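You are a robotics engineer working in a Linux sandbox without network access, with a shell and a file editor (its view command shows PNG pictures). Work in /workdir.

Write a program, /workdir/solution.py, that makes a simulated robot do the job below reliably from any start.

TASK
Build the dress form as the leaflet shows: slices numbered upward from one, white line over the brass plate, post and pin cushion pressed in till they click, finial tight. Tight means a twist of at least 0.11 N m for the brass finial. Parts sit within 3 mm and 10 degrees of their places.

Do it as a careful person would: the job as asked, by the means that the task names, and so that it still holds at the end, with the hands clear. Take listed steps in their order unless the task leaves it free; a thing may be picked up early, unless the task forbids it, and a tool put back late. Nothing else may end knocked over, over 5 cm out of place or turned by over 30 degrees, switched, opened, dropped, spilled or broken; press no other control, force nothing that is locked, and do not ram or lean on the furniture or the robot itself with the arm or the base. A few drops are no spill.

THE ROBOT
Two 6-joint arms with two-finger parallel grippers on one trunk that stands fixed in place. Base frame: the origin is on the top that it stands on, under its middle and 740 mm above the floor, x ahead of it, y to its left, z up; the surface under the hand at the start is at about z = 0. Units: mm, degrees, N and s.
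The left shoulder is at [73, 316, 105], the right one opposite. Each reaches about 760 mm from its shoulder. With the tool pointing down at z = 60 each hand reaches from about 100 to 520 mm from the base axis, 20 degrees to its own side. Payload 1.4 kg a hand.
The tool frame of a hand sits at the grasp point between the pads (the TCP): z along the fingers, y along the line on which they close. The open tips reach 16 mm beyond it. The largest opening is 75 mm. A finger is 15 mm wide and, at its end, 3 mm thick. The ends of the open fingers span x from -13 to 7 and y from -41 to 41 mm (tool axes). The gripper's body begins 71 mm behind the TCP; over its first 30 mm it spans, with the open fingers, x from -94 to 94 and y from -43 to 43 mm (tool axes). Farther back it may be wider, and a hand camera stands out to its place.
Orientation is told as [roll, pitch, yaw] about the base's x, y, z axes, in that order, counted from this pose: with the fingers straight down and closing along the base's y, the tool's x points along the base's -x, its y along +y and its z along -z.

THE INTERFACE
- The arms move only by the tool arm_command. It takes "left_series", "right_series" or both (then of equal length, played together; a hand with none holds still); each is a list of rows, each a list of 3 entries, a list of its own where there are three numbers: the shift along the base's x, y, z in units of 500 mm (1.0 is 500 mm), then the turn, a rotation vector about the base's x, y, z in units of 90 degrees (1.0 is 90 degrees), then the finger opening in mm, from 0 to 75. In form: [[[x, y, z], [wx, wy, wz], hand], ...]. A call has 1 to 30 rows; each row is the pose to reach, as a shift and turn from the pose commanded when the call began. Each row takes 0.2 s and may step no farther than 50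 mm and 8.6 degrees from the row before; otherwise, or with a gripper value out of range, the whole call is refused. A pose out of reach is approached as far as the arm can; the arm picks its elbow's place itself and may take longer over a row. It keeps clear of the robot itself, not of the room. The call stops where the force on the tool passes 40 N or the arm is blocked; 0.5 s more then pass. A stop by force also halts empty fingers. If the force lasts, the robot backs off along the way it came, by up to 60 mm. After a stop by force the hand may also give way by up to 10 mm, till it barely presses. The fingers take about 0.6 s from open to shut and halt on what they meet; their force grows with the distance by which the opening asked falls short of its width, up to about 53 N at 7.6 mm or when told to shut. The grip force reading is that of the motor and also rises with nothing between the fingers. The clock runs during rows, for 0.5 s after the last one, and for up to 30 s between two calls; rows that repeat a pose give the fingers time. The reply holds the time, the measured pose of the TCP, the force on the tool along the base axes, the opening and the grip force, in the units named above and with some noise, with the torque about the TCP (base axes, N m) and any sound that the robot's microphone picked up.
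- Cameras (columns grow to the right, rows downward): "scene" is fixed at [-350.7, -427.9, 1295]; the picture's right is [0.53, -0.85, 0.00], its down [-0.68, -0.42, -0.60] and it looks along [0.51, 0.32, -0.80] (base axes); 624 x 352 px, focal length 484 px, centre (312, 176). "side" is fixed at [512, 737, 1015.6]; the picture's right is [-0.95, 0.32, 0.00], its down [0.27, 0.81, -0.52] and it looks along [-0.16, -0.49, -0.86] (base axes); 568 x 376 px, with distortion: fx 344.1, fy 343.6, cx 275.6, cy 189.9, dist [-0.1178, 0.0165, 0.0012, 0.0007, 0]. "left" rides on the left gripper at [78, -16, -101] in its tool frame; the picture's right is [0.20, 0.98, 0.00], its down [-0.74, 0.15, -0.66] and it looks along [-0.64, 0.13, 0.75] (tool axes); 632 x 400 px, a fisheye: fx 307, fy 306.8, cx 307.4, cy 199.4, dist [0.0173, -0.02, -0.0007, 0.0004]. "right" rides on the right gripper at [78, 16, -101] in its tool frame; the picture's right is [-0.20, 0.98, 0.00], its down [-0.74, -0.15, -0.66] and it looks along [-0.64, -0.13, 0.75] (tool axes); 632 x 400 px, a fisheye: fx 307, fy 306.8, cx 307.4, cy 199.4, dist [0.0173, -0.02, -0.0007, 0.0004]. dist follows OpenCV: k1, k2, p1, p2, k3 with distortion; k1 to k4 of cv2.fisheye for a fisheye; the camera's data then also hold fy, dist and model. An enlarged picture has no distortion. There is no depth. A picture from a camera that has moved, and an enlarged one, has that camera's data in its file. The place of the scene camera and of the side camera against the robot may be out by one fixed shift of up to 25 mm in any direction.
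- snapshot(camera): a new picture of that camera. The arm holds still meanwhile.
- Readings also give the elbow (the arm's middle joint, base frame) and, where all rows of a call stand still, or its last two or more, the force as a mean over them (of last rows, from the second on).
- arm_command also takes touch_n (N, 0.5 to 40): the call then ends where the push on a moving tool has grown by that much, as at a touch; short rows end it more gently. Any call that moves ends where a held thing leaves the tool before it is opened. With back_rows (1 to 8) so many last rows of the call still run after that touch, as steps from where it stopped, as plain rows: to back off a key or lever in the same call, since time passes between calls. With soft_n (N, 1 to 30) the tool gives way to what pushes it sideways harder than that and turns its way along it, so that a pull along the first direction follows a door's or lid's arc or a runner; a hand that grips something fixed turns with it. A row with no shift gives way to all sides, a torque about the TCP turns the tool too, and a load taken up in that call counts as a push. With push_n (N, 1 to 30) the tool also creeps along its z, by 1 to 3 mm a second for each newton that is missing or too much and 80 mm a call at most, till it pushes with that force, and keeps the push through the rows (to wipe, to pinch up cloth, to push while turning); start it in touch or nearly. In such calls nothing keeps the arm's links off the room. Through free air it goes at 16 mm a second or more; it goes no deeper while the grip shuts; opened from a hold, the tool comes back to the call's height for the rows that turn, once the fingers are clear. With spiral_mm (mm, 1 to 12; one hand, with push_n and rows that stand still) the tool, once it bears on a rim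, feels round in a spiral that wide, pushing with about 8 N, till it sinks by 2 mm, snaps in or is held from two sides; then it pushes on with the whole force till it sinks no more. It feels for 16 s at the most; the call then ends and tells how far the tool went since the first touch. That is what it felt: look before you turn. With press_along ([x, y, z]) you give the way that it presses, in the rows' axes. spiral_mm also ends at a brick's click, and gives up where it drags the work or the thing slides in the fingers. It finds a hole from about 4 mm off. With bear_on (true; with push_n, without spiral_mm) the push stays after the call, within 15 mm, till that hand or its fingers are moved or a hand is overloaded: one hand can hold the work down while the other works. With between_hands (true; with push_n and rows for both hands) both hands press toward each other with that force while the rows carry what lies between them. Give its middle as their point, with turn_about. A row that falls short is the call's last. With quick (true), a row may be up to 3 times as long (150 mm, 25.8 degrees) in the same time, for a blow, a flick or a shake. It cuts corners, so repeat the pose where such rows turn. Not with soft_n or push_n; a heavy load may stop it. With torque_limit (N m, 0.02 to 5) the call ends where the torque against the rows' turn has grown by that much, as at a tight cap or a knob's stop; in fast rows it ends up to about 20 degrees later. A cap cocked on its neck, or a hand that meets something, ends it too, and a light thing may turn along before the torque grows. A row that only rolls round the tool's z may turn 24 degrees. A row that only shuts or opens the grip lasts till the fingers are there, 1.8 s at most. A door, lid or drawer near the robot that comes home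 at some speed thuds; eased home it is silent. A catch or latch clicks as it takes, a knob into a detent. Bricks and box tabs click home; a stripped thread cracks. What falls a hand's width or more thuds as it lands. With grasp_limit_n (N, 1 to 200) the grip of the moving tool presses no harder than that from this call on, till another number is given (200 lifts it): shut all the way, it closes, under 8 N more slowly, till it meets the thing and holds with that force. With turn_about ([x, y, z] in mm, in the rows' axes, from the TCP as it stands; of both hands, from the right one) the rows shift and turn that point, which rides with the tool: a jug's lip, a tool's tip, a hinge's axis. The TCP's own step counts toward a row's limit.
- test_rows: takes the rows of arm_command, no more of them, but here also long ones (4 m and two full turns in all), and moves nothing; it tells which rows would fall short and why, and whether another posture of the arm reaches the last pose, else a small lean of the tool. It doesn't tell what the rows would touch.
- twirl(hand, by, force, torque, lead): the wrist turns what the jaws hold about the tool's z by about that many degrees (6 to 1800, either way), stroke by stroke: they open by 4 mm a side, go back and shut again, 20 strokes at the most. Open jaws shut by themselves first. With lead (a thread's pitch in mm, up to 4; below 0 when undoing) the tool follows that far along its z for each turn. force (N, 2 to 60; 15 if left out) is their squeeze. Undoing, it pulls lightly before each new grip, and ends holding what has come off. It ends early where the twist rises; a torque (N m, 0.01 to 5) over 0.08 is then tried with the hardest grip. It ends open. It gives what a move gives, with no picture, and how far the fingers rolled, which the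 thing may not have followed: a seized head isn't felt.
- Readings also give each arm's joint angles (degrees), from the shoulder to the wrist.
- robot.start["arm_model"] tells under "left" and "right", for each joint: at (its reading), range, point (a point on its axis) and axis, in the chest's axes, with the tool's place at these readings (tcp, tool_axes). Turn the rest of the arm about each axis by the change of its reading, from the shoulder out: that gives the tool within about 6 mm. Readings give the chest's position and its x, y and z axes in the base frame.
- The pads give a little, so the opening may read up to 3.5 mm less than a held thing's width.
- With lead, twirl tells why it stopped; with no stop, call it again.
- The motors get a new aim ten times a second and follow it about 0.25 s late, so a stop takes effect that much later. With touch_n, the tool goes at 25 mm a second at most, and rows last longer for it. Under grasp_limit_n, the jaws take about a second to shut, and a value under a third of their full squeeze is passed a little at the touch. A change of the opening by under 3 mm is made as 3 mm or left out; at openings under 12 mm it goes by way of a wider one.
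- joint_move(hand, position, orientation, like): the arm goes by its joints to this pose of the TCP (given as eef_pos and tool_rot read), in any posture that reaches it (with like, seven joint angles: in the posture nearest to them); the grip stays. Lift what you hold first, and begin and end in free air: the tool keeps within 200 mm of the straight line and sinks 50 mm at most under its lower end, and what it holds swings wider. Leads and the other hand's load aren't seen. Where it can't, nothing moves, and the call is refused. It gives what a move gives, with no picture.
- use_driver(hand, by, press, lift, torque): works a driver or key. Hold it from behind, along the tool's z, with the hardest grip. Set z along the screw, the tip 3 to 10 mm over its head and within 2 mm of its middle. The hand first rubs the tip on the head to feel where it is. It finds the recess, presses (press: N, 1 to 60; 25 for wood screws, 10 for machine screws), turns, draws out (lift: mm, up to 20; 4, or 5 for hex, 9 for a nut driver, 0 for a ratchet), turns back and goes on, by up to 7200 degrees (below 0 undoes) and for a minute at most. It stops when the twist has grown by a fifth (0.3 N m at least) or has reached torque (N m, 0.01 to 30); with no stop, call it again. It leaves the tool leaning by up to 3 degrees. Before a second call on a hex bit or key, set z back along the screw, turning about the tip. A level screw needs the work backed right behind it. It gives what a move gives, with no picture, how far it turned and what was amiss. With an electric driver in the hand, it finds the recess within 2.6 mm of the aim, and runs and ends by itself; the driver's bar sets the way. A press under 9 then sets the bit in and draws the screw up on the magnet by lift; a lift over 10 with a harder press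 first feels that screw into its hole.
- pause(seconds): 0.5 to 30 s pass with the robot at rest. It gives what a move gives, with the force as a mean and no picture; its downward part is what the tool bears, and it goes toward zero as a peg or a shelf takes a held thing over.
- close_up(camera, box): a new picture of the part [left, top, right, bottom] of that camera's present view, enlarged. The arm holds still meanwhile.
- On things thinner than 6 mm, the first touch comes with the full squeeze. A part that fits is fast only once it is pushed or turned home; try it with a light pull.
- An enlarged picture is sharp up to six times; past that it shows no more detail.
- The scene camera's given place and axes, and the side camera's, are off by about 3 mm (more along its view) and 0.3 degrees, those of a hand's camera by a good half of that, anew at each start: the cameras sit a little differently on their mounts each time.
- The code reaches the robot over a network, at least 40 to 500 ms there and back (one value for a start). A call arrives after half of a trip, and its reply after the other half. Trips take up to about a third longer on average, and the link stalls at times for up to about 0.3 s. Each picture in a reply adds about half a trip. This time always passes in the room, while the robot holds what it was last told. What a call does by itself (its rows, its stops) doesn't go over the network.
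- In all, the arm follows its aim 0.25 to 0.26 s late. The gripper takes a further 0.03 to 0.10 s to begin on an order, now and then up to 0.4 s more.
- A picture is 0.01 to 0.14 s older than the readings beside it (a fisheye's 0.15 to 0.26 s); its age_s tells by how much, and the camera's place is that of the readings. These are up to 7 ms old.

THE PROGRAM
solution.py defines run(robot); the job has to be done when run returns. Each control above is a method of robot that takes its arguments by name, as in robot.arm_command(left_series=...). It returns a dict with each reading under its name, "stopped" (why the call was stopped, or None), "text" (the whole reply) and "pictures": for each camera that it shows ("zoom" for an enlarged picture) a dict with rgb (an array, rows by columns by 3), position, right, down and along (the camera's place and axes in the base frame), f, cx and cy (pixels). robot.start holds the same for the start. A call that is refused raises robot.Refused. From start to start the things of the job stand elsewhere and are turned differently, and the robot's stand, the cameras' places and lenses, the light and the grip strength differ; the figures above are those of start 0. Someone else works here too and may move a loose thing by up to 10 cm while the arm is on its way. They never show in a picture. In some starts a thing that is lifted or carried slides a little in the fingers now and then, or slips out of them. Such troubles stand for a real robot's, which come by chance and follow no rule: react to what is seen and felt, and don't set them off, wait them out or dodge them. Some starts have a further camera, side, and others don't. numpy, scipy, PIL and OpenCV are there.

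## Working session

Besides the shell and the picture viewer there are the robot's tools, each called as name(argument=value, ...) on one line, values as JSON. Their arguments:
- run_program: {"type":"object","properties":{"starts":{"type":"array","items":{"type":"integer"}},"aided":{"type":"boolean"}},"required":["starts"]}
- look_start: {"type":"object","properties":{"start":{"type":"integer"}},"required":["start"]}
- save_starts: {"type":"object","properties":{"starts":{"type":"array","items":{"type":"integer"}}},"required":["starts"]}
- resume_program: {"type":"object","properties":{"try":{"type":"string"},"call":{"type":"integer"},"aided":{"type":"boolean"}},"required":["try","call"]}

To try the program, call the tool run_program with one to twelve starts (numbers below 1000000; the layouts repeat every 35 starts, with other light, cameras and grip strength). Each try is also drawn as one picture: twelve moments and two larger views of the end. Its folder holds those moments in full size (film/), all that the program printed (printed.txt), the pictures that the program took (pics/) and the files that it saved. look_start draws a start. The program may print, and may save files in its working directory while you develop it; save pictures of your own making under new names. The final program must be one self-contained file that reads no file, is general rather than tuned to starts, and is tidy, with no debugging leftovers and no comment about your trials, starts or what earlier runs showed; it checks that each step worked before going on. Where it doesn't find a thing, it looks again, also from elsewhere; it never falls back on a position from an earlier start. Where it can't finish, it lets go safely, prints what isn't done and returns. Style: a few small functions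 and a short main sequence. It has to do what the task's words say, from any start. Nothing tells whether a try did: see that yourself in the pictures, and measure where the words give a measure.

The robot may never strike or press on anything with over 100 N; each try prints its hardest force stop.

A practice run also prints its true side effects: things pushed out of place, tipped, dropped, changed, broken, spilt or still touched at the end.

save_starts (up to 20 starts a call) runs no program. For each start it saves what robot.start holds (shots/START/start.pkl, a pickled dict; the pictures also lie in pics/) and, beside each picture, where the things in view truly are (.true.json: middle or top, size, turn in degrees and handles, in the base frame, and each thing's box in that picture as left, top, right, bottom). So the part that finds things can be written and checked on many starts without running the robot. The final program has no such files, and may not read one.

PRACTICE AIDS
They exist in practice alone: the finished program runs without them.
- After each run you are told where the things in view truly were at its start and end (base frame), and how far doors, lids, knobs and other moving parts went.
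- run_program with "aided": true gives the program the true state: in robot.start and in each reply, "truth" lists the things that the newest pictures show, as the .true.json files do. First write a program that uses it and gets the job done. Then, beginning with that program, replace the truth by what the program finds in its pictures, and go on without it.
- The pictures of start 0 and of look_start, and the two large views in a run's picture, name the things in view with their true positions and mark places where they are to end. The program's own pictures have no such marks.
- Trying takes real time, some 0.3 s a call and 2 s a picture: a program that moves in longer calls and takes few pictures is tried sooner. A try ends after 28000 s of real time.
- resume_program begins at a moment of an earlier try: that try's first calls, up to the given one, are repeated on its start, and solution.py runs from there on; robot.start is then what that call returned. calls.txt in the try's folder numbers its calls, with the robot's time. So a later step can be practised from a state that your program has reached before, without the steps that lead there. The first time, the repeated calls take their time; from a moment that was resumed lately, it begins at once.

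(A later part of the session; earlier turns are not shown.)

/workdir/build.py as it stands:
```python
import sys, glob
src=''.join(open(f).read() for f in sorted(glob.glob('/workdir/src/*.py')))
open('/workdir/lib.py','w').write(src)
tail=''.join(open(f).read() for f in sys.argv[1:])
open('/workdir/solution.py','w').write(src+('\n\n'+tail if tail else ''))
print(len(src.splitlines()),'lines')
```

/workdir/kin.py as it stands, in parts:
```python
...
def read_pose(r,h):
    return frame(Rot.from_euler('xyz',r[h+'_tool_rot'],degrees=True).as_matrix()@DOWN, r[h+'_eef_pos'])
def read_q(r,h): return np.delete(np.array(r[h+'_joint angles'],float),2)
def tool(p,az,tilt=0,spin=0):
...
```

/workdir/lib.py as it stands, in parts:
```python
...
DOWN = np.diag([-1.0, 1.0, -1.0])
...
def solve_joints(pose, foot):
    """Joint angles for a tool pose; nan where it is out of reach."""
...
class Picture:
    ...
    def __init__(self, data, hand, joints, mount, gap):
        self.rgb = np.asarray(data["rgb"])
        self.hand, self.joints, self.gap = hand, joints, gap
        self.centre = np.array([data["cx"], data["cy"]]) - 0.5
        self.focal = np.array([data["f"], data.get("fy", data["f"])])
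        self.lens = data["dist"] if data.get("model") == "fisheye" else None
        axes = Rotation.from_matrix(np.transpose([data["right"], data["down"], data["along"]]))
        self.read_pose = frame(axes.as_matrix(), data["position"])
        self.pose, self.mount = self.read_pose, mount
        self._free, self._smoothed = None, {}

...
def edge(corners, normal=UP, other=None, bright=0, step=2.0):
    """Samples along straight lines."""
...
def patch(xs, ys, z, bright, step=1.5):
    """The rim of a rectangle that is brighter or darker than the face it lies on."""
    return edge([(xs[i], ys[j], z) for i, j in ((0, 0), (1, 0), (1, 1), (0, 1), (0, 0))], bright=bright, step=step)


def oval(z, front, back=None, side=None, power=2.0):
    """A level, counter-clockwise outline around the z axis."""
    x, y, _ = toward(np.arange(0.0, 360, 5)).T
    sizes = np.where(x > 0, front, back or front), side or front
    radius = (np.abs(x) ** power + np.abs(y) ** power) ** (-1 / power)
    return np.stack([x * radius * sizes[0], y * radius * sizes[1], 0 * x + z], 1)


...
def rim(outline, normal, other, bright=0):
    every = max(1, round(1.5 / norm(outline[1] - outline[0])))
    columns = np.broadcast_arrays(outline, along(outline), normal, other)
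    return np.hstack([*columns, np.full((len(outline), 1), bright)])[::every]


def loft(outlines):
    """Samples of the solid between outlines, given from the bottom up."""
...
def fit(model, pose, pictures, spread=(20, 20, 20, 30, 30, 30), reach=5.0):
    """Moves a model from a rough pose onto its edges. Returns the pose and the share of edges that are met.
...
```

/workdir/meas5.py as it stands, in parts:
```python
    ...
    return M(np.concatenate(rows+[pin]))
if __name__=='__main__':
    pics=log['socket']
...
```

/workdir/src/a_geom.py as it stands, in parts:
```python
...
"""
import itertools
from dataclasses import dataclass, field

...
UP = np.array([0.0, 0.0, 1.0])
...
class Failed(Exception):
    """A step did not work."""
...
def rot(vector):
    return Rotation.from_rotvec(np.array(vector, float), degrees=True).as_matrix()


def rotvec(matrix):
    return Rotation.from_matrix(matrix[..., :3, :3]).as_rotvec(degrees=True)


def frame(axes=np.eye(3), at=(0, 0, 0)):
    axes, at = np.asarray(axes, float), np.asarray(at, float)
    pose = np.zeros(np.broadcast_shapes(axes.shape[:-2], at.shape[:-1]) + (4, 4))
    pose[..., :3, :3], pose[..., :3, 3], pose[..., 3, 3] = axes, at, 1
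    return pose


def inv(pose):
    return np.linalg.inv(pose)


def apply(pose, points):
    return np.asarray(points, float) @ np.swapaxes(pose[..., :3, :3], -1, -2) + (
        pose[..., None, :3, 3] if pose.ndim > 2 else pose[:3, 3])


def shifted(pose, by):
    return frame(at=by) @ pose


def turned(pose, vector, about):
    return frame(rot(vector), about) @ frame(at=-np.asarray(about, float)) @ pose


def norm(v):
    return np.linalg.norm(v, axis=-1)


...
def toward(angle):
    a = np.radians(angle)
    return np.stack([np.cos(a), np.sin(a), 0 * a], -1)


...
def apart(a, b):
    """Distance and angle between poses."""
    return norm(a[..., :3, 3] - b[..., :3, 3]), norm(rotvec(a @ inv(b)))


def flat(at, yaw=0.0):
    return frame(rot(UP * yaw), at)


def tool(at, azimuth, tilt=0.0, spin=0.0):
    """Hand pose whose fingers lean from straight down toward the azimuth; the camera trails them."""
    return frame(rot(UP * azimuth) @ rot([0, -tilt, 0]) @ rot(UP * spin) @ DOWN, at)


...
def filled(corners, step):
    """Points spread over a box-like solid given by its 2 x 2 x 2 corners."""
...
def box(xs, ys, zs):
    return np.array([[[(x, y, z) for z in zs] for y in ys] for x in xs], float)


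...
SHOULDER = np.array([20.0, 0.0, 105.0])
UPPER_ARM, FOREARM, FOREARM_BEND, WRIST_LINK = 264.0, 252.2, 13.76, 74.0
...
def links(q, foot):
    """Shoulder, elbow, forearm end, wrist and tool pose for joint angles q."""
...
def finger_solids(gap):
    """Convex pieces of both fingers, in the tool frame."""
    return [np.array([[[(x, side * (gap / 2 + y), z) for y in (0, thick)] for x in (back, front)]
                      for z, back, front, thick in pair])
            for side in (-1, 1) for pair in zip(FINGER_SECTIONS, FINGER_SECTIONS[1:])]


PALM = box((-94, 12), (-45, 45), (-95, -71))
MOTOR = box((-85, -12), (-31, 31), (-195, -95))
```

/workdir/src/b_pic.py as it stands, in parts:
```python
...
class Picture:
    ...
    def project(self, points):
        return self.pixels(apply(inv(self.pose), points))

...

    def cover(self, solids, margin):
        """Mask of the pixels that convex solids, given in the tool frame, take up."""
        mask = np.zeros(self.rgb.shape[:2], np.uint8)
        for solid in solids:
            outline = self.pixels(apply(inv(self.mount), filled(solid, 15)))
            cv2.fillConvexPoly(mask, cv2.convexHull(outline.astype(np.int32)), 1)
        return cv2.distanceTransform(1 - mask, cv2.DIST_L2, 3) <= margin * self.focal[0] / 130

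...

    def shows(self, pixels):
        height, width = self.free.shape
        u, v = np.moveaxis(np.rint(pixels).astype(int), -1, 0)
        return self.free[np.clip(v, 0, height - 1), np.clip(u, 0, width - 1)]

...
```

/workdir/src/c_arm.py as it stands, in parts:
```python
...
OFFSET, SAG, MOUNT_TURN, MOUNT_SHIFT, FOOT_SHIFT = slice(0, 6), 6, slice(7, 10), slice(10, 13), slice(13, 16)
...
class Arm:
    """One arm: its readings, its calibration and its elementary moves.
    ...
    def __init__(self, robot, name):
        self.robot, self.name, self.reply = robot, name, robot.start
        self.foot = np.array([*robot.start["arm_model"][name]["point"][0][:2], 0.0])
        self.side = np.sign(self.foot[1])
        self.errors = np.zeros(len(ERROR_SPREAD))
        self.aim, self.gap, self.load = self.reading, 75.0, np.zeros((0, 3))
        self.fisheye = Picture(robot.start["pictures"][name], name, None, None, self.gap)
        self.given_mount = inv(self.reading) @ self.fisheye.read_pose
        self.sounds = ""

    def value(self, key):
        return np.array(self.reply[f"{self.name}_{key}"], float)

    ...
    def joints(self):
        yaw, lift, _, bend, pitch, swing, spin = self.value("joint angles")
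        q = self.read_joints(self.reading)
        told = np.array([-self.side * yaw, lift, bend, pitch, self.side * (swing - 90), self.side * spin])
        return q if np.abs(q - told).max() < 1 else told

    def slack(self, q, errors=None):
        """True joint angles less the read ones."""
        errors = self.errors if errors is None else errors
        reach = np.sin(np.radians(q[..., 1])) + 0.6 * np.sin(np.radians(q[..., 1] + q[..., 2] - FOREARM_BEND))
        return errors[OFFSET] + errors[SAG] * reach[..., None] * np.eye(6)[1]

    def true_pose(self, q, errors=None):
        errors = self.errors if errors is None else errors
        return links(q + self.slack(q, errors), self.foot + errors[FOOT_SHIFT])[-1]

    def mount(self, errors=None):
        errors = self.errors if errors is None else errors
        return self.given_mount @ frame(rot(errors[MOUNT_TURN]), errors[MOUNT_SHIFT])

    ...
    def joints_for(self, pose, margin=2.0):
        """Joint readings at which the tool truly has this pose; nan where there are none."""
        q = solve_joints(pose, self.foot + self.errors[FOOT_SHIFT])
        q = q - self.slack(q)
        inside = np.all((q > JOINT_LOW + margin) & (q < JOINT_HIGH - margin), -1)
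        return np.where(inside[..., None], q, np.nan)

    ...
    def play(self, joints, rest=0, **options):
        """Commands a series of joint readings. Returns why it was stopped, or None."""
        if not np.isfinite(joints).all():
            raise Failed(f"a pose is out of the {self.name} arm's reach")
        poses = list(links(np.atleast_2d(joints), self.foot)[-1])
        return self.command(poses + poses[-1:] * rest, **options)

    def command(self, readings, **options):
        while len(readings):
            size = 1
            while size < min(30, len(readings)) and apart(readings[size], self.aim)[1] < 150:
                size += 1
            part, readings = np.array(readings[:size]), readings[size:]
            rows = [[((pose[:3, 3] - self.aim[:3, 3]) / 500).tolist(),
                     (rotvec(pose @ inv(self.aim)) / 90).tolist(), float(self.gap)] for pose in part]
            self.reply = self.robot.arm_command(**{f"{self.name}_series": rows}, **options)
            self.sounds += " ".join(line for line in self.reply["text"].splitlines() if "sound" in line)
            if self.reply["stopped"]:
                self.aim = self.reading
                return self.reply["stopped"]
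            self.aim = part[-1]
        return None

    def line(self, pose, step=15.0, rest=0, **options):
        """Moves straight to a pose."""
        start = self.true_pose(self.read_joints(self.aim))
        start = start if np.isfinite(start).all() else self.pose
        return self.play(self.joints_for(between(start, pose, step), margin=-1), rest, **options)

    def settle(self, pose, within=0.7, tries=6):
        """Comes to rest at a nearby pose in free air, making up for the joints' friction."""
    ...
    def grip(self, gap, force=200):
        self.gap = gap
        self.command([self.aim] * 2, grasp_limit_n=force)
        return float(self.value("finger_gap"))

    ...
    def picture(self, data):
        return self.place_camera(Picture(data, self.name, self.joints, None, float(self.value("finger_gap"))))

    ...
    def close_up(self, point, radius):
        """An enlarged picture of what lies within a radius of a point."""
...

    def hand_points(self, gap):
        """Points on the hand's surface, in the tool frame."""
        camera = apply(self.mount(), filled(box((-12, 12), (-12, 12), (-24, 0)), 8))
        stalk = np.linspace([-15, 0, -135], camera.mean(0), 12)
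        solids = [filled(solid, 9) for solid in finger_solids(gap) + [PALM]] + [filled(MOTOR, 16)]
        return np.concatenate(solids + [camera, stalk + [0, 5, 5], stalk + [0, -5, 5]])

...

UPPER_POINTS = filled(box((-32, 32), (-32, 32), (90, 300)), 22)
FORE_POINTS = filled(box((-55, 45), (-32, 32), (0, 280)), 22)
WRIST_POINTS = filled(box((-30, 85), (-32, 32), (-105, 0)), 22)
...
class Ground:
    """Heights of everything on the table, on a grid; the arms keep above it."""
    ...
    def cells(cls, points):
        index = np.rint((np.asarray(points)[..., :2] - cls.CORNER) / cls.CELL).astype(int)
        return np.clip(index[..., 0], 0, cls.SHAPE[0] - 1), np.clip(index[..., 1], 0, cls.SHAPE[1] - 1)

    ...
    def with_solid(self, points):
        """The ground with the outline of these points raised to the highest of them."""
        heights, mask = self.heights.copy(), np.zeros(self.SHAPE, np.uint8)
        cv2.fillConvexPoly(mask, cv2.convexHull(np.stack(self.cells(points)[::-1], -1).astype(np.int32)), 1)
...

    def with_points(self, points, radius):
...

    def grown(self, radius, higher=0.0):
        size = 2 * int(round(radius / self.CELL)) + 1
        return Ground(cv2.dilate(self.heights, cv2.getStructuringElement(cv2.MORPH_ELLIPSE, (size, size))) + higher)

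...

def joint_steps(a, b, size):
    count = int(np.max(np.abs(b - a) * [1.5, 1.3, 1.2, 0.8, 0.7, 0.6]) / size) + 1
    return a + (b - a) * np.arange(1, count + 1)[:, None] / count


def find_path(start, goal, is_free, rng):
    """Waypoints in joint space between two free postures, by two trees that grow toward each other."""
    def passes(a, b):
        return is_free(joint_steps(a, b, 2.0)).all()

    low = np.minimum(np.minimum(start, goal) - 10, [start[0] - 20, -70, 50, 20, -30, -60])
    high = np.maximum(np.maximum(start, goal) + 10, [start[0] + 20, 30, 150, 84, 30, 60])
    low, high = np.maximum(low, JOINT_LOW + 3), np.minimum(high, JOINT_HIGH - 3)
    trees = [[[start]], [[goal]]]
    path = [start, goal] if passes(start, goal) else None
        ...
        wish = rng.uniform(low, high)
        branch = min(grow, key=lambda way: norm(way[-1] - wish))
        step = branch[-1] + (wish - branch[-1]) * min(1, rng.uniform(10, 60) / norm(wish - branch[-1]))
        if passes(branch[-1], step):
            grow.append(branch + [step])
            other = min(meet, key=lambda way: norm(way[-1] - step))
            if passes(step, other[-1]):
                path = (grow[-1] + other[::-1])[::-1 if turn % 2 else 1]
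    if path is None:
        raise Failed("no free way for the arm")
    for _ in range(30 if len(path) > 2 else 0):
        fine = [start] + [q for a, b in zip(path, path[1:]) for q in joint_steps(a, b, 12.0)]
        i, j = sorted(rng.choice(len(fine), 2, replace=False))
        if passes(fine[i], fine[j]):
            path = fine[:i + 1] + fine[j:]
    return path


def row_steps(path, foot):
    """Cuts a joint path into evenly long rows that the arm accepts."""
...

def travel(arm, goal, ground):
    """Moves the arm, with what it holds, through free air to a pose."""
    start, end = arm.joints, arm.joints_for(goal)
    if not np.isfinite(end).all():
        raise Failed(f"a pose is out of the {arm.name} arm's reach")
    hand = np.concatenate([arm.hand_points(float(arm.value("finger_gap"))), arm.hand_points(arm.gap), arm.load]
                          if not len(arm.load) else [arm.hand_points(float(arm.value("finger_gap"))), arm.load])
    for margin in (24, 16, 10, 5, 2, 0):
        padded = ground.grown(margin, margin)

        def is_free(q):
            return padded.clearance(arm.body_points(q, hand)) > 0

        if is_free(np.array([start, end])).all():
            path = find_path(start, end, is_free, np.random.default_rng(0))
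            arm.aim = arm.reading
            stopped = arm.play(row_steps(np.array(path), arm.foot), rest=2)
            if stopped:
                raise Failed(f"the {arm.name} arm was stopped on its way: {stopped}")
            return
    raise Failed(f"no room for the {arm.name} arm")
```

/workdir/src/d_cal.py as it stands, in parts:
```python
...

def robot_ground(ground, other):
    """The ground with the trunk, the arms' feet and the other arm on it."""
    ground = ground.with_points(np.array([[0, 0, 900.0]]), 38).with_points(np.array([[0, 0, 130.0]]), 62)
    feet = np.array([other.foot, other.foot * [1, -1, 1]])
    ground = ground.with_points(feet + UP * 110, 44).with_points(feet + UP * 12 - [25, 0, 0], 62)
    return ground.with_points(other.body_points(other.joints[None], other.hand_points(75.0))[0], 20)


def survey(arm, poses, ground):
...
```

View /workdir/v/a.png

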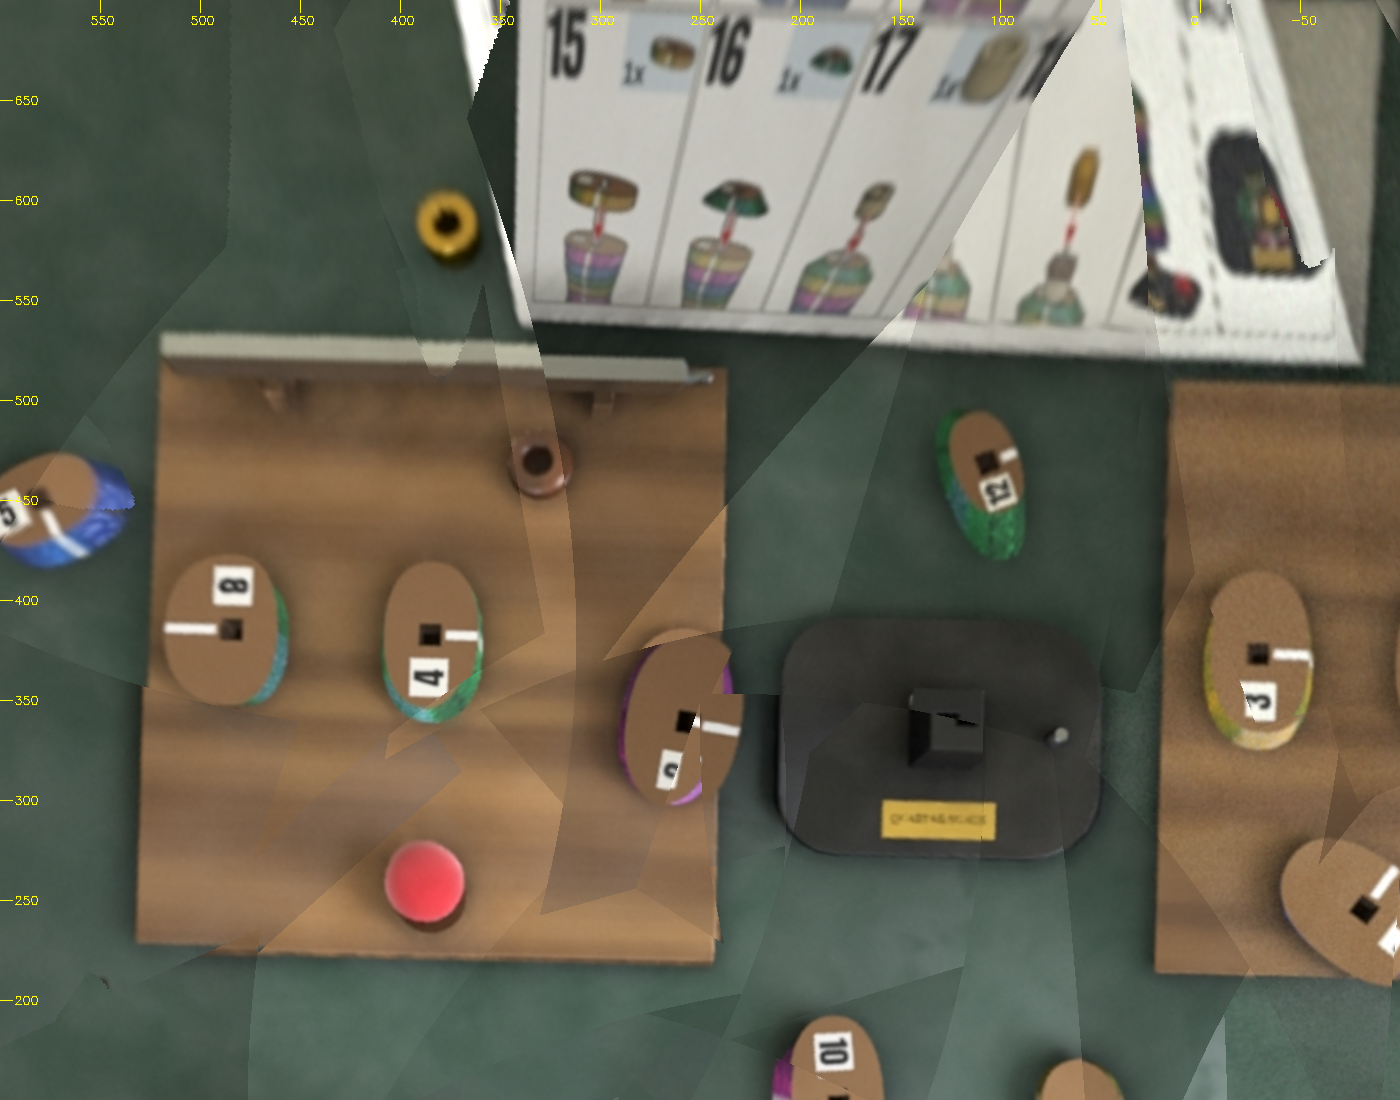

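```bash
cd /workdir && python3 - <<'E'
import re
p='src/c_arm.py'; s=open(p).read()
s=s.replace('''            if self.reply["stopped"]:
                self.aim = self.reading
                return self.reply["stopped"]
''','''            stopped = self.reply["stopped"] or ("it fell short" if "out of reach" in self.reply["text"] else None)
            if stopped:
                self.aim = self.reading
                return stopped
''')
s=s.replace("self.aim, self.gap, self.load = self.reading, 75.0, np.zeros((0, 3))","self.aim, self.gap, self.load, self.held = self.reading, 75.0, None, None")
i=s.index('    def hand_points'); j=s.index('UPPER_POINTS =')
s=s[:i]+'''    def hand_solids(self, gap):
        """The hand's convex pieces, in the tool frame."""
        camera = apply(self.mount(), box((-12, 12), (-12, 12), (-24, 0)))
        stalk = np.array([box((-20, -10), (-5, 5), (-140, -130))[0], (camera[:, :, 0] + camera.mean((0, 1, 2))) / 2])
        return finger_solids(gap) + [PALM, MOTOR, camera, stalk]

    def hand_points(self, gap):
        """Points on the hand and on what it holds, in the tool frame."""
        load = [apply(self.held, self.load.solid)] if self.load else []
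        return np.concatenate([filled(solid, 15 if solid is MOTOR else 9) for solid in self.hand_solids(gap)] + load)

    def body(self, q, hand):
        """Points on the arm and on the hand for rows of joint readings, and whether the hand spares its own arm."""
        shoulder, elbow, end, wrist, pose = links(q + self.slack(q), self.foot + self.errors[FOOT_SHIFT])
        hand = apply(pose, hand)
        beside = apply(inv(shoulder), hand)
        beside[..., 2] -= np.clip(beside[..., 2], 0, UPPER_ARM)
        post = hand - self.foot - UP * np.clip(hand[..., 2:], 0, SHOULDER[2])
        points = [apply(shoulder, UPPER_POINTS), apply(elbow, FORE_POINTS), apply(end, WRIST_POINTS), hand]
        return np.concatenate(points, -2), np.minimum(norm(beside), norm(post)).min(-1) > 55


'''+s[j:]
i=s.index('    def grown'); j=s.index('def joint_steps')
s=s[:i]+'''    def grown(self, radius):
        size = 2 * int(round(radius / self.CELL)) + 1
        return Ground(cv2.dilate(self.heights, cv2.getStructuringElement(cv2.MORPH_ELLIPSE, (size, size))))


class Room:
    """Tells how far an arm stays from the floor it may graze and from the things it has to avoid."""

    MARGINS = np.array([1.5, 4, 8, 14, 22])

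    def __init__(self, arm, floor, things):
        self.arm, self.floor = arm, floor
        grown = np.array([things.grown(margin).heights for margin in self.MARGINS])
        self.tops = np.where(grown > 0, grown + self.MARGINS[:, None, None], -99).astype(np.float32)

    def margins(self, q, hand):
        """Room above the floor and around things, for rows of joint readings; negative where there is none."""
        points, spared = self.arm.body(q, hand)
        rows, columns = Ground.cells(points)
        free = (points[..., 2] > self.tops[:, rows, columns]).all(-1) & spared
        return (points[..., 2] - self.floor.heights[rows, columns]).min(-1), np.where(free.T, self.MARGINS, -1).max(-1)

    def margin(self, poses, gap):
        """The least room around things over some poses of the hand; negative if one is barred."""
        q = self.arm.joints_for(np.array(poses))
        if not np.isfinite(q).all():
            return -1
        above, around = self.margins(q, self.arm.hand_points(gap))
        return around.min() if above.min() > -3 else -1


'''+s[j:]
i=s.index('def travel')
s=s[:i]+'''def travel(room, goal):
    """Moves the room's arm, with what it holds, through free air to a pose."""
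    arm = room.arm
    ends = np.array([arm.joints, arm.joints_for(goal)])
    if not np.isfinite(ends).all():
        raise Failed(f"a pose is out of the {arm.name} arm's reach")
    hand, places = arm.hand_points(max(arm.gap, float(arm.value("finger_gap")))), arm.true_pose(ends)
    at_ends = np.minimum(*room.margins(ends, hand))
    if at_ends[1] < 0:
        raise Failed(f"no room for the {arm.name} arm")

    def is_free(q):
        distance, angle = apart(arm.true_pose(q)[:, None], places)
        needed = (at_ends - 3 + (distance + 2 * angle) / 6).min(1)
        return np.minimum(*room.margins(q, hand)) >= np.minimum(needed, most)

    for most in (22, 8):
        path = find_path(*ends, is_free, np.random.default_rng(0))
        if path:
            arm.aim = arm.reading
            stopped = arm.play(row_steps(np.array(path), arm.foot), rest=2)
            if stopped:
                raise Failed(f"the {arm.name} arm was stopped on its way: {stopped}")
            return
    raise Failed(f"no free way for the {arm.name} arm")
'''
s=s.replace('''    if path is None:
        raise Failed("no free way for the arm")
    for _ in range(30 if len(path) > 2 else 0):''','''    for _ in range(30 if path and len(path) > 2 else 0):''')
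s=s.replace('by two trees that grow toward each other."""','by two trees that grow together; or None."""')
open(p,'w').write(s)

p='src/d_cal.py'; s=open(p).read()
i=s.index('def robot_ground')
open('dev/old_survey.txt','w').write(s[i:])
s=s[:i].rstrip()+'\n'
open(p,'w').write(s)

p='src/b_pic.py'; s=open(p).read()
i=s.index('    def cover'); j=s.index('    def shows')
s=s[:i]+'''    def cover(self, solids, margin=1.5):
        """Mask of the pixels that convex solids, each given by points on it, take up."""
        mask = np.zeros(self.rgb.shape[:2], np.uint8)
        for solid in solids:
            cv2.fillConvexPoly(mask, cv2.convexHull(self.project(solid).astype(np.int32)), 1)
        return cv2.distanceTransform(1 - mask, cv2.DIST_L2, 3) <= margin * self.focal[0] / 130

    @property
    def free(self):
        """Mask of the pixels that show neither the gripper nor the lens's rim."""
        if self._free is None:
            hand = self.pose @ inv(self.mount)
            self._free = ~self.cover([apply(hand, filled(solid, 15)) for solid in finger_solids(self.gap) + [PALM]])
            if self.lens is not None:
                grid = np.indices(self._free.shape)[::-1].transpose(1, 2, 0)
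                self._free &= norm(grid - self.centre) < self.focal[0]
            self._free[[0, 1, -2, -1]] = self._free[:, [0, 1, -2, -1]] = False
        return self._free

    def without(self, solids, margin=1.5):
        """A copy in which these solids hide what is behind them."""
        other = copy.copy(self)
        other._free = self.free & ~self.cover(solids, margin)
        return other

    def moved(self, by):
        """A copy with its camera moved along with the world."""
        other = self.without([])
        other.pose = by @ self.pose
        return other

'''+s[j:]
open(p,'w').write(s)
p='src/a_geom.py'; s=open(p).read()
s=s.replace("import itertools\n","import copy\nimport itertools\n")
open(p,'w').write(s)
E
cat > src/f_things.py <<'E'


# ---------------------------------------------------------------- the kit
# A part's origin is on its axis, in its bottom face; a slice's x runs along its white line.
# The base's origin is on the socket's axis, on top of the plate; the brass plate lies toward its -x.

SECTIONS = [(23, 27, 40), (25, 29, 42), (25, 29, 42), (24.5, 26.5, 39.5), (23, 22, 35), (21, 19, 30), (22, 19, 30.5),
            (25, 21, 33), (32, 22, 36), (30, 23, 38), (23, 23, 41), (17.5, 19, 42), (15.5, 16.5, 26)]
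SLICE, PLATE, SOCKET, POST, SHOULDER_AT, BOARD = 13.0, 10.0, 23.0, 258.0, 244.0, 8.0
PIN = np.array([0.0, -56.0, 0.0])


@dataclass(eq=False)
class Thing:
    name: str
    shape: np.ndarray                 # edge samples
    solid: np.ndarray                 # points on its surface
    waist: float = 0.0                # the height at which it is pinched
    depth: float = 0.0                # how far the fingertips may reach below that
    seat: np.ndarray = None           # its place in the base's frame
    discs: list = field(default_factory=list)
    number: int = 0
    pose: np.ndarray = None
    mounted: bool = False

    @property
    def height(self):
        return self.solid[:, 2].max()

    @property
    def points(self):
        return apply(self.pose, self.solid)

    @property
    def middle(self):
        return apply(self.pose, UP * self.height / 2)

    @property
    def radius(self):
        return norm(self.solid - UP * self.height / 2).max()


def skin(outlines):
    return np.concatenate([outline[::3] for outline in outlines])


def label_of(number):
    """Middle and half size of a slice's label."""
    return np.array([0, -(SECTIONS[number][2] + 6) / 2, SLICE]), 7.57 if number == 12 else 9.07


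def body_slice(number):
    outlines = [oval(z, *SECTIONS[k], power=2.3) for z, k in ((0, number - 1), (SLICE, number))]
    (_, y, _), half = label_of(number)
    front = SECTIONS[number][0] - 0.5
    marks = [patch((-5.27, 5.27), (-5.27, 5.27), SLICE, -1), patch((-half, half), (y - half, y + half), SLICE, 1),
             edge([(front, 2.13, SLICE), (7.35, 2.13, SLICE), (7.35, -2.13, SLICE), (front, -2.13, SLICE)], bright=1)]
    return Thing(f"slice {number}", np.concatenate([loft(outlines), *marks]), skin(outlines), 7, 6.2,
                 flat(UP * (SOCKET + 39 + SLICE * (number - 1)), 180), number=number)


def turned_part(name, profile, waist, depth, seat, hole=True, discs=()):
    outlines = [oval(z, radius) for radius, z in profile]
    bore = [rim(oval(profile[-1][1] - 0.8, 7.5), UP, UP, -1)] if hole else []
    return Thing(name, np.concatenate([loft(outlines), *bore]), skin(outlines[::1 + len(outlines) // 8]),
                 waist, depth, frame(at=seat), list(discs))


def dome(radius, z, height):
    return [(radius * np.cos(a), z + height * np.sin(a)) for a in np.radians(np.arange(5, 90, 5))]


def square_edges(half, low, high, top=True):
    """The upright edges of a square column, with the rim of its top."""
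    turns = rot(np.arange(4)[:, None] * UP * 90)
    rows = [edge([r @ (half, half, low), r @ (half, half, high)], r[:, 0], r[:, 1]) for r in turns]
    for z, face in ((low, -UP), (high, UP))[:1 + top]:
        rows += [edge([r @ (half, -half, z), r @ (half, half, z)], r[:, 0], face, step=1.5) for r in turns]
    return np.concatenate(rows)


def square_post():
    tip = [oval(z, radius) for radius, z in ((2.9, SHOULDER_AT + 3), (2.9, POST - 0.8), (2.2, POST))]
    solid = np.concatenate([filled(box((-5, 5), (-5, 5), (0, SHOULDER_AT)), 11), skin(tip)[::6]])
    return Thing("post", np.concatenate([square_edges(5, 1.5, SHOULDER_AT), loft(tip)]), solid, 125, 9, frame())


def base_plate():
    corners = [(35, 55), (-35, 55), (-35, -55), (35, -55)]
    outline = np.concatenate([(x, y, 0) + 25 * toward(90 * k + np.arange(0.0, 91, 15)) for k, (x, y) in enumerate(corners)])
    pin = loft([oval(z, radius)[::3] + PIN for radius, z in ((3.9, 0), (3.9, 10.5), (2.9, 11.5))])
    shape = [square_edges(15.9, 0, SOCKET), patch((-5.1, 5.1), (-5.1, 5.1), SOCKET, -1, 0.8),
             patch((-50.7, -32.6), (-27.9, 27.9), 0.3, 1), pin]
    return Thing("base", np.concatenate(shape), outline, 15, 10, frame())


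def kit():
    """The loose things, in the leaflet's order."""
    top = SOCKET + 39 + 12 * SLICE
    return [turned_part("pin cushion", [(18, 0), (18, 14), *dome(18.2, 14, 15.6)], 8, 7, PIN, hole=False),
            square_post(),
            turned_part("collar", [(15, 0.6), (15, 8.2), (14.2, 9)], 5, 4.2, UP * SOCKET),
            turned_part("stem", [(13, 0), (15, 4), (15, 25), (22, 25.01), (22, 30)], 27.5, 9, UP * (SOCKET + 9),
                        discs=[(25, 21.9)]),
            *map(body_slice, range(1, 13)),
            turned_part("neck", [(14, 0.8), (14, 17), (13, 18)], 10, 8, UP * top),
            turned_part("neck ring", [(16, 0.8), (16, 6.5), (14.5, 8)], 4.5, 3.7, UP * (top + 18)),
            turned_part("finial", [(12, 0), (12, 17), *dome(12, 17, 12.5)], 11, 7, UP * (top + 26), hole=False)]
E
cat > src/g_bench.py <<'E'


# ---------------------------------------------------------------- the table

class Bench:
    """What is known of the table: its floor, what stands on it for good, the kit and the arms."""

    def __init__(self, robot):
        self.arms = [Arm(robot, "left"), Arm(robot, "right")]
        self.base, self.parts = base_plate(), kit()
        self.cushion, self.post, self.finial = self.parts[0], self.parts[1], self.parts[-1]
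        self.floor = Ground()
        self.fixed = Ground(40 + 2 * np.maximum(0, Ground.PLACES[..., 0] - 480))

    def other(self, arm):
        return self.arms[arm is self.arms[0]]

    def things(self, *without):
        """Heights of the robot's own stand, of the fixed things and of the parts that are not in a hand."""
        ground = self.fixed.with_points(np.array([[0, 0, 900.0]]), 38).with_points(np.array([[0, 0, 130.0]]), 62)
        for arm in self.arms:
            ground = ground.with_points(np.array([arm.foot + UP * 110]), 40)
            ground = ground.with_solid(arm.foot + box((-52, 52), (-117, 117), (0, 26)).reshape(-1, 3))
        if self.base.pose is not None and self.base not in without:
            ground = ground.with_solid(apply(self.base.pose, box((-16, 16), (-16, 16), (0, SOCKET)).reshape(-1, 3)))
        for part in self.parts:
            if part.pose is not None and part not in without and all(part is not arm.load for arm in self.arms):
                ground = ground.with_solid(part.points)
        return ground

    def room(self, arm, *without, alone=False):
        other, ground = self.other(arm), self.things(*without)
        if not alone:
            ground = ground.with_points(other.body(other.joints[None], other.hand_points(75.0))[0][0], 16)
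        return Room(arm, self.floor if self.base.pose is None else self.floor.with_solid(self.base.points), ground)

    def move(self, arm, pose):
        """Takes an arm to a pose; the other one makes way where it has to."""
        other = self.other(arm)
        if not other.load and self.room(arm).margin([pose], arm.gap) < self.room(arm, alone=True).margin([pose], arm.gap):
            self.park(other)
        try:
            travel(self.room(arm), pose)
        except Failed as failure:
            if other.load or "stopped" in str(failure):
                raise
            self.park(other)
            travel(self.room(arm), pose)

    def park(self, arm):
        travel(self.room(arm), tool(arm.foot + 120 * toward(arm.side * 30) + UP * 170, arm.side * 30, 15))

    def set_base(self, pose):
        self.base.pose = pose
        for part in self.parts:
            if part.mounted:
                part.pose = pose @ part.seat


def backed(pose, by):
    """The hand's pose drawn back along its fingers."""
    return pose @ frame(at=-UP * by)


def pinch(point, azimuth, tilt, depth):
    """The hand's pose that has a point between its pads, with the fingertips at most so far below it."""
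    sine, cosine = np.sin(np.radians(tilt)), max(0.1, np.cos(np.radians(tilt)))
    toward_edge = np.clip(tilt / 10, -3, 3) if depth < 8 else 0
    beyond = np.clip((depth - (6 - abs(toward_edge)) * abs(sine)) / cosine, 2, 10)
    return tool(point, azimuth, tilt) @ frame(at=(3 - toward_edge, 0, beyond - 16))


def width(part, grasp):
    return np.ptp(apply(inv(grasp), part.solid)[:, 1])
E
cat > dev/w0.py <<'E'
def resumed(robot, k=0):
    import pickle, glob
    start, _ = pickle.load(open(sorted(glob.glob(f"/workdir/runs/*_start{k}/survey.pkl"))[0], "rb"))
    now, robot.start = robot.start, start
    bench = Bench(robot)
    for arm, e in zip(bench.arms, pickle.load(open(f"/workdir/data/cal{k}.pkl", "rb"))[0]):
        arm.errors, arm.reply = e, now
        arm.aim = arm.reading
    B = flat((331.5, 130.5, 10), -1.5)
    bench.base.pose = B
    for ys in ((110, 400), (-400, -110)):
        bench.floor = bench.floor.with_solid(apply(B, box((-112, 186), ys, (-10, -2)).reshape(-1, 3)))
    X, Y, _ = np.moveaxis(apply(inv(B), np.dstack([Ground.PLACES, np.zeros(Ground.SHAPE)])), -1, 0)
    bench.fixed = Ground(np.clip(1.7 * (X - 192), 0, 300) * (abs(Y) < 212) + 900 * (X > 385) + 900 * (Y < -800) + 45 * (abs(Y) > 510))
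    P = {5: (445, 570, 0, -64), 8: (382, 480, 8, 179), 4: (378, 384, 8, -1), 2: (340, 260, 8, -10), 10: (150, 184, 0, -176), 12: (460, 108, 0, 21),
         7: (138, 60, 0, 13), 3: (368, -30, 8, -1), 9: (365, -126, 8, -1), 1: (245, -78, 8, 53), 11: (258, -217, 8, 179), 6: (505, -152, 8, 160)}
    other = {"pin cushion": flat((252.5, 385, 8)), "collar": flat((585, 378, 0)), "stem": flat((596, -310, 0)), "neck": frame(rot([23, 0, 0]), (317, -276, 7.6)),
             "neck ring": flat((468, 330, 8)), "finial": flat((462, -218, 8)), "post": frame(rot([0, 0, -1.5]) @ rot([90, 0, 0]), (507, 513, 25))}
    for part in bench.parts:
        part.pose = other[part.name] if not part.number else flat(P[part.number][:3], P[part.number][3] - 90)
    return bench


LOG = []


def keep(tag, picture, **more):
    import pickle
    LOG.append((tag, {**picture.__dict__, "_free": None, "_smoothed": {}}, more))
    pickle.dump(LOG, open("log.pkl", "wb"))
    return picture


def say(arm, tag):
    print(tag, "pos", arm.pose[:3, 3].round(1), "F", arm.value("wrist_force"), "T", arm.value("wrist_torque"), "gap", arm.value("finger_gap"), arm.sounds)
    arm.sounds = ""


E
cat > dev/e1.py <<'E'
def run(robot):
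    np.set_printoptions(suppress=True, precision=2, linewidth=200)
    bench = resumed(robot)
    arm = bench.arms[0]
    base = bench.base
    # post tip pictures
    tip = apply(bench.post.pose, UP * 248)
    room = bench.room(arm)
    for az, tilt, spin in ((-10, 10, 0), (-50, 15, -20), (30, 10, 30), (-80, 0, 0)):
        for d in (75, 100, 130):
            pose = backed(tool(tip, az, tilt, spin), d)
            if room.margin([pose], 75) >= 8:
                bench.move(arm, pose)
                keep("tip", arm.close_up(tip, 25))
                break
    # camera clearance at large tilts, on the bare mat
    spot = np.array([120, 560, 0.0])
    for tilt in (45, 55, 65):
        pose = tool((130, 600, 60), 80, tilt)
        pose = tool((330, 600, 60), 35, tilt)
        bench.move(arm, pose)
        arm.settle(pose)
        arm.line(shifted(pose, -UP * 8))
        print(tilt, arm.line(shifted(pose, -UP * 55), step=3, touch_n=2))
        say(arm, "touch")
        print("  lowest", [round(float(apply(arm.pose, s.reshape(-1, 3))[:, 2].min()), 1) for s in arm.hand_solids(75)])
        arm.line(pose)
    # turn the base
    grasp = pinch(UP * 15, 0, 10, 10)
    pose = base.pose @ grasp
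    arm.grip(50)
    bench.move(arm, backed(pose, 70))
    pic = keep("base", arm.close_up(base.pose[:3, 3], 60))
    found, score = fit(base, base.pose, [pic], (5, 5, 2, 1, 1, 3))
    print("base", found[:3, 3], rotvec(found), score)
    pose = found @ grasp
    arm.settle(backed(pose, 30))
    arm.line(pose)
    arm.settle(pose)
    say(arm, "at socket")
    print(arm.grip(0, 40))
    say(arm, "gripped")
    start = arm.pose
    for a in range(10, 61, 10):
        print(arm.play(arm.joints_for(np.array([turned(start, UP * (a - k), found[:3, 3]) for k in (5, 0)]))))
        say(arm, f"turn {a} {rotvec(arm.pose @ inv(start))}")
    arm.grip(50)
    arm.line(backed(arm.pose, 70))
    pic = keep("base", arm.close_up(base.pose[:3, 3], 60))
    found, score = fit(base, turned(found, UP * 58, found[:3, 3]), [pic], (5, 5, 2, 1, 1, 5))
    print("base", found[:3, 3], rotvec(found), score)
E
python3 build.py dev/w0.py dev/e1.py && grep -n "out of reach" -r runs/010*/printed.txt | head -3
```

```text
993 lines
```

resume_program(try="007_start0", call=65)

```text
start 0: the program crashed; ended at 122 s after 0 calls; force stops 0; side effects: none; picture: runs/011_start0/film.png
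truly, at the start (base frame, mm): brass collar middle [584.0, 397.0, 5.0], turned -152.0 degrees; turned stem middle [600.0, -292.0, 15.0], turned 14.0 degrees; blue body slice middle [243.0, -68.0, 15.0], turned 54.0 degrees; pink body slice middle [332.0, 273.0, 15.0], turned -9.0 degrees; yellow body slice middle [367.0, -18.0, 15.0], turned 0.0 degrees; green body slice middle [367.0, 396.0, 15.0], turned 0.0 degrees; blue body slice middle [433.0, 593.0, 7.0], turned -63.0 degrees; pink body slice middle [508.0, -137.0, 15.0], turned 161.0 degrees; yellow body slice middle [136.0, 63.0, 7.0], turned 14.0 degrees; green body slice middle [367.0, 495.0, 15.0], turned 180.0 degrees; blue body slice middle [367.0, -120.0, 15.0], turned 0.0 degrees; pink body slice middle [142.0, 191.0, 7.0], turned -175.0 degrees; yellow body slice middle [262.0, -210.0, 15.0], turned 180.0 degrees; green body slice middle [463.0, 122.0, 7.0], turned 22.0 degrees; linen neck middle [324.0, -270.0, 14.0], turned 30.0 degrees; neck ring middle [457.0, 344.0, 12.0], turned -170.0 degrees
truly, at the end (base frame, mm): brass collar middle [584.0, 397.0, 5.0], turned -152.0 degrees; turned stem middle [600.0, -292.0, 15.0], turned 14.0 degrees; blue body slice middle [243.0, -68.0, 15.0], turned 54.0 degrees; pink body slice middle [332.0, 273.0, 15.0], turned -9.0 degrees; yellow body slice middle [367.0, -18.0, 15.0], turned 0.0 degrees; green body slice middle [367.0, 396.0, 15.0], turned 0.0 degrees; blue body slice middle [433.0, 593.0, 7.0], turned -63.0 degrees; pink body slice middle [508.0, -137.0, 15.0], turned 161.0 degrees; yellow body slice middle [136.0, 63.0, 7.0], turned 14.0 degrees; green body slice middle [367.0, 495.0, 15.0], turned 180.0 degrees; blue body slice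 middle [367.0, -120.0, 15.0], turned 0.0 degrees; pink body slice middle [142.0, 191.0, 7.0], turned -175.0 degrees; yellow body slice middle [262.0, -210.0, 15.0], turned 180.0 degrees; green body slice middle [463.0, 122.0, 7.0], turned 22.0 degrees; linen neck middle [324.0, -270.0, 14.0], turned 30.0 degrees; neck ring middle [457.0, 344.0, 12.0], turned -170.0 degrees
Traceback (most recent call last):
  File "solution.py", line 1046, in run
    bench.move(arm, pose)
    ~~~~~~~~~~^^^^^^^^^^^
  File "solution.py", line 962, in move
    travel(self.room(arm), pose)
    ~~~~~~^^^^^^^^^^^^^^^^^^^^^^
  File "solution.py", line 558, in travel
    path = find_path(*ends, is_free, np.random.default_rng(0))
  File "solution.py", line 509, in find_path
    path = [start, goal] if passes(start, goal) else None
                            ~~~~~~^^^^^^^^^^^^^
  File "solution.py", line 503, in passes
    return is_free(joint_steps(a, b, 2.0)).all()
           ~~~~~~~^^^^^^^^^^^^^^^^^^^^^^^^
  File "solution.py", line 553, in is_free
    distance, angle = apart(arm.true_pose(q)[:, None], places)
                      ~~~~~^^^^^^^^^^^^^^^^^^^^^^^^^^^^^^^^^^^
  File "solution.py", line 84, in apart
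    return norm(a[..., :3, 3] - b[..., :3, 3]), norm(rotvec(a @ inv(b)))
                                                     ~~~~~~^^^^^^^^^^^^
  File "solution.py", line 30, in rotvec
    return Rotation.from_matrix(matrix[..., :3, :3]).as_rotvec(degrees=True)
           ~~~~~~~~~~~~~~~~~~~~^^^^^^^^^^^^^^^^^^^^^
  File "scipy/spatial/transform/_rotation.pyx", line 1128, in scipy.spatial.transform._rotation.Rotation.from_matrix
ValueError: Expected `matrix` to have shape (3, 3) or (N, 3, 3), got (84, 2, 3, 3)
```

```bash
cd /workdir && export OMP_NUM_THREADS=1 OPENBLAS_NUM_THREADS=1 && python3 - <<'E'
p='src/a_geom.py'; s=open(p).read()
s=s.replace('''    return norm(a[..., :3, 3] - b[..., :3, 3]), norm(rotvec(a @ inv(b)))
''','''    cosine = ((a[..., :3, :3] * b[..., :3, :3]).sum((-1, -2)) - 1) / 2
    return norm(a[..., :3, 3] - b[..., :3, 3]), np.degrees(np.arccos(np.clip(cosine, -1, 1)))
''')
open(p,'w').write(s)
E
cat > mock.py <<'E'
import pickle, copy, glob, numpy as np, lib
from lib import *
class Mock:
    """kinematic stand-in: tracks perfectly, blank pictures"""
    class Refused(Exception): pass
    def __init__(s,start,joints=None):
        s.start=start; s.r={k:v for k,v in start.items() if k!='pictures'}; s.calls=0; s.rows=0
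        s.arms={n:Arm(s,n) for n in ('left','right')}; s.cam={n:start['pictures'][n] for n in s.arms}; s.pose={n:a.reading for n,a in s.arms.items()}
        s.width=None
    def put(s,n,T,gap):
        a=s.arms[n]; q=solve_joints(T,a.foot); s.pose[n]=T
        s.r[n+'_eef_pos']=T[:3,3].tolist(); s.r[n+'_tool_rot']=Rotation.from_matrix(T[:3,:3]@DOWN).as_euler('xyz',degrees=True).tolist()
        s.r[n+'_joint angles']=[-a.side*q[0],q[1],0,q[2],q[3],90+a.side*q[4],a.side*q[5]]; s.r[n+'_finger_gap']=gap
    def reply(s): return {**s.r,'stopped':None,'text':'','pictures':{}}
    def arm_command(s,**k):
        s.calls+=1
        for n in s.arms:
            rows=k.get(n+'_series')
            if rows is None: continue
            assert 1<=len(rows)<=30; s.rows+=len(rows)
            T0=s.pose[n]; prev=T0
            for d,w,g in rows:
                T=frame(rot(np.array(w)*90)@T0[:3,:3],T0[:3,3]+np.array(d)*500)
                a,b=apart(T,prev); assert a<=50 and b<=8.6,(a,b); assert 0<=g<=75; prev=T
            s.put(n,T,max(g,s.width(n) if s.width else 0))
        return s.reply()
    def pause(s,**k): return s.reply()
    def picture(s,n):
        a=s.arms[n]; C=s.pose[n]@a.given_mount
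        return {**s.cam[n],'rgb':np.zeros_like(s.cam[n]['rgb']),'position':C[:3,3],'right':C[:3,0],'down':C[:3,1],'along':C[:3,2]}
    def snapshot(s,camera): return {'pictures':{camera:s.picture(camera)}}
    def close_up(s,camera,box): return {'pictures':{'zoom':s.picture(camera)}}
if __name__=='__main__':
    import os, runpy
    os.makedirs('/tmp/mock',exist_ok=True); os.chdir('/tmp/mock')
    r=Mock(pickle.load(open('/workdir/shots/0/start.pkl','rb')))
    runpy.run_path('/workdir/solution.py')['run'](r); print('calls',r.calls)
E
python3 build.py dev/w0.py dev/e1.py && time python3 mock.py
```

```text
994 lines
45 None
touch pos [330. 600.   5.] F [ 0.1 -1.   0. ] T [-0.04  0.    0.  ] gap 75.0 
  lowest [-8.4, -3.5, 13.5, 31.9, 41.1, -8.4, -3.5, 13.5, 31.9, 41.1, 46.7, 80.7, 8.2, 16.4]
55 None
touch pos [330. 600.   5.] F [ 0.1 -1.   0. ] T [-0.04  0.    0.  ] gap 75.0 
  lowest [-6.6, -3.4, 9.9, 24.3, 31.6, -6.6, -3.4, 9.9, 24.3, 31.6, 35.9, 69.3, -16.3, -8.8]
65 None
touch pos [330. 600.   5.] F [ 0.1 -1.   0. ] T [-0.04  0.    0.  ] gap 75.0 
  lowest [-4.5, -3.0, 6.2, 16.2, 21.2, -4.5, -3.0, 6.2, 16.2, 21.2, 24.1, 56.0, -42.0, -33.6]
base [331.5 130.5  10. ] [-0.  -0.  -1.5] 2.1870817103337075e-12
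at socket pos [327.3 130.6  31.3] F [ 0.1 -1.   0. ] T [-0.04  0.    0.  ] gap 50.0 
0.0
gripped pos [327.3 130.6  31.3] F [ 0.1 -1.   0. ] T [-0.04  0.    0.  ] gap 0.0 
None
turn 10 [-0. -0. 10.] pos [327.4 129.9  31.3] F [ 0.1 -1.   0. ] T [-0.04  0.    0.  ] gap 0.0 
None
turn 20 [-0. -0. 20.] pos [327.6 129.2  31.3] F [ 0.1 -1.   0. ] T [-0.04  0.    0.  ] gap 0.0 
None
turn 30 [-0. -0. 30.] pos [327.9 128.5  31.3] F [ 0.1 -1.   0. ] T [-0.04  0.    0.  ] gap 0.0 
None
turn 40 [-0. -0. 40.] pos [328.3 127.9  31.3] F [ 0.1 -1.   0. ] T [-0.04  0.    0.  ] gap 0.0 
None
turn 50 [-0. -0. 50.] pos [328.7 127.4  31.3] F [ 0.1 -1.   0. ] T [-0.04  0.    0.  ] gap 0.0 
None
turn 60 [-0. -0. 60.] pos [329.3 127.   31.3] F [ 0.1 -1.   0. ] T [-0.04  0.    0.  ] gap 0.0 
base [331.5 130.5  10. ] [ 0.  -0.  56.5] 2.344934332935834e-12
calls 28
real	0m7.299s
user	0m6.926s
sys	0m0.267s
```

```bash
cd /workdir && export OMP_NUM_THREADS=1 OPENBLAS_NUM_THREADS=1 && sed -i 's/pose = tool((330, 600, 60), 35, tilt)/pose = tool((200, 620, 70), 66, tilt)/; s/-UP \* 55), step=3/-UP * 65), step=3/' dev/e1.py && python3 build.py dev/w0.py dev/e1.py && python3 mock.py | tail -1
```

```text
994 lines
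calls 28
```

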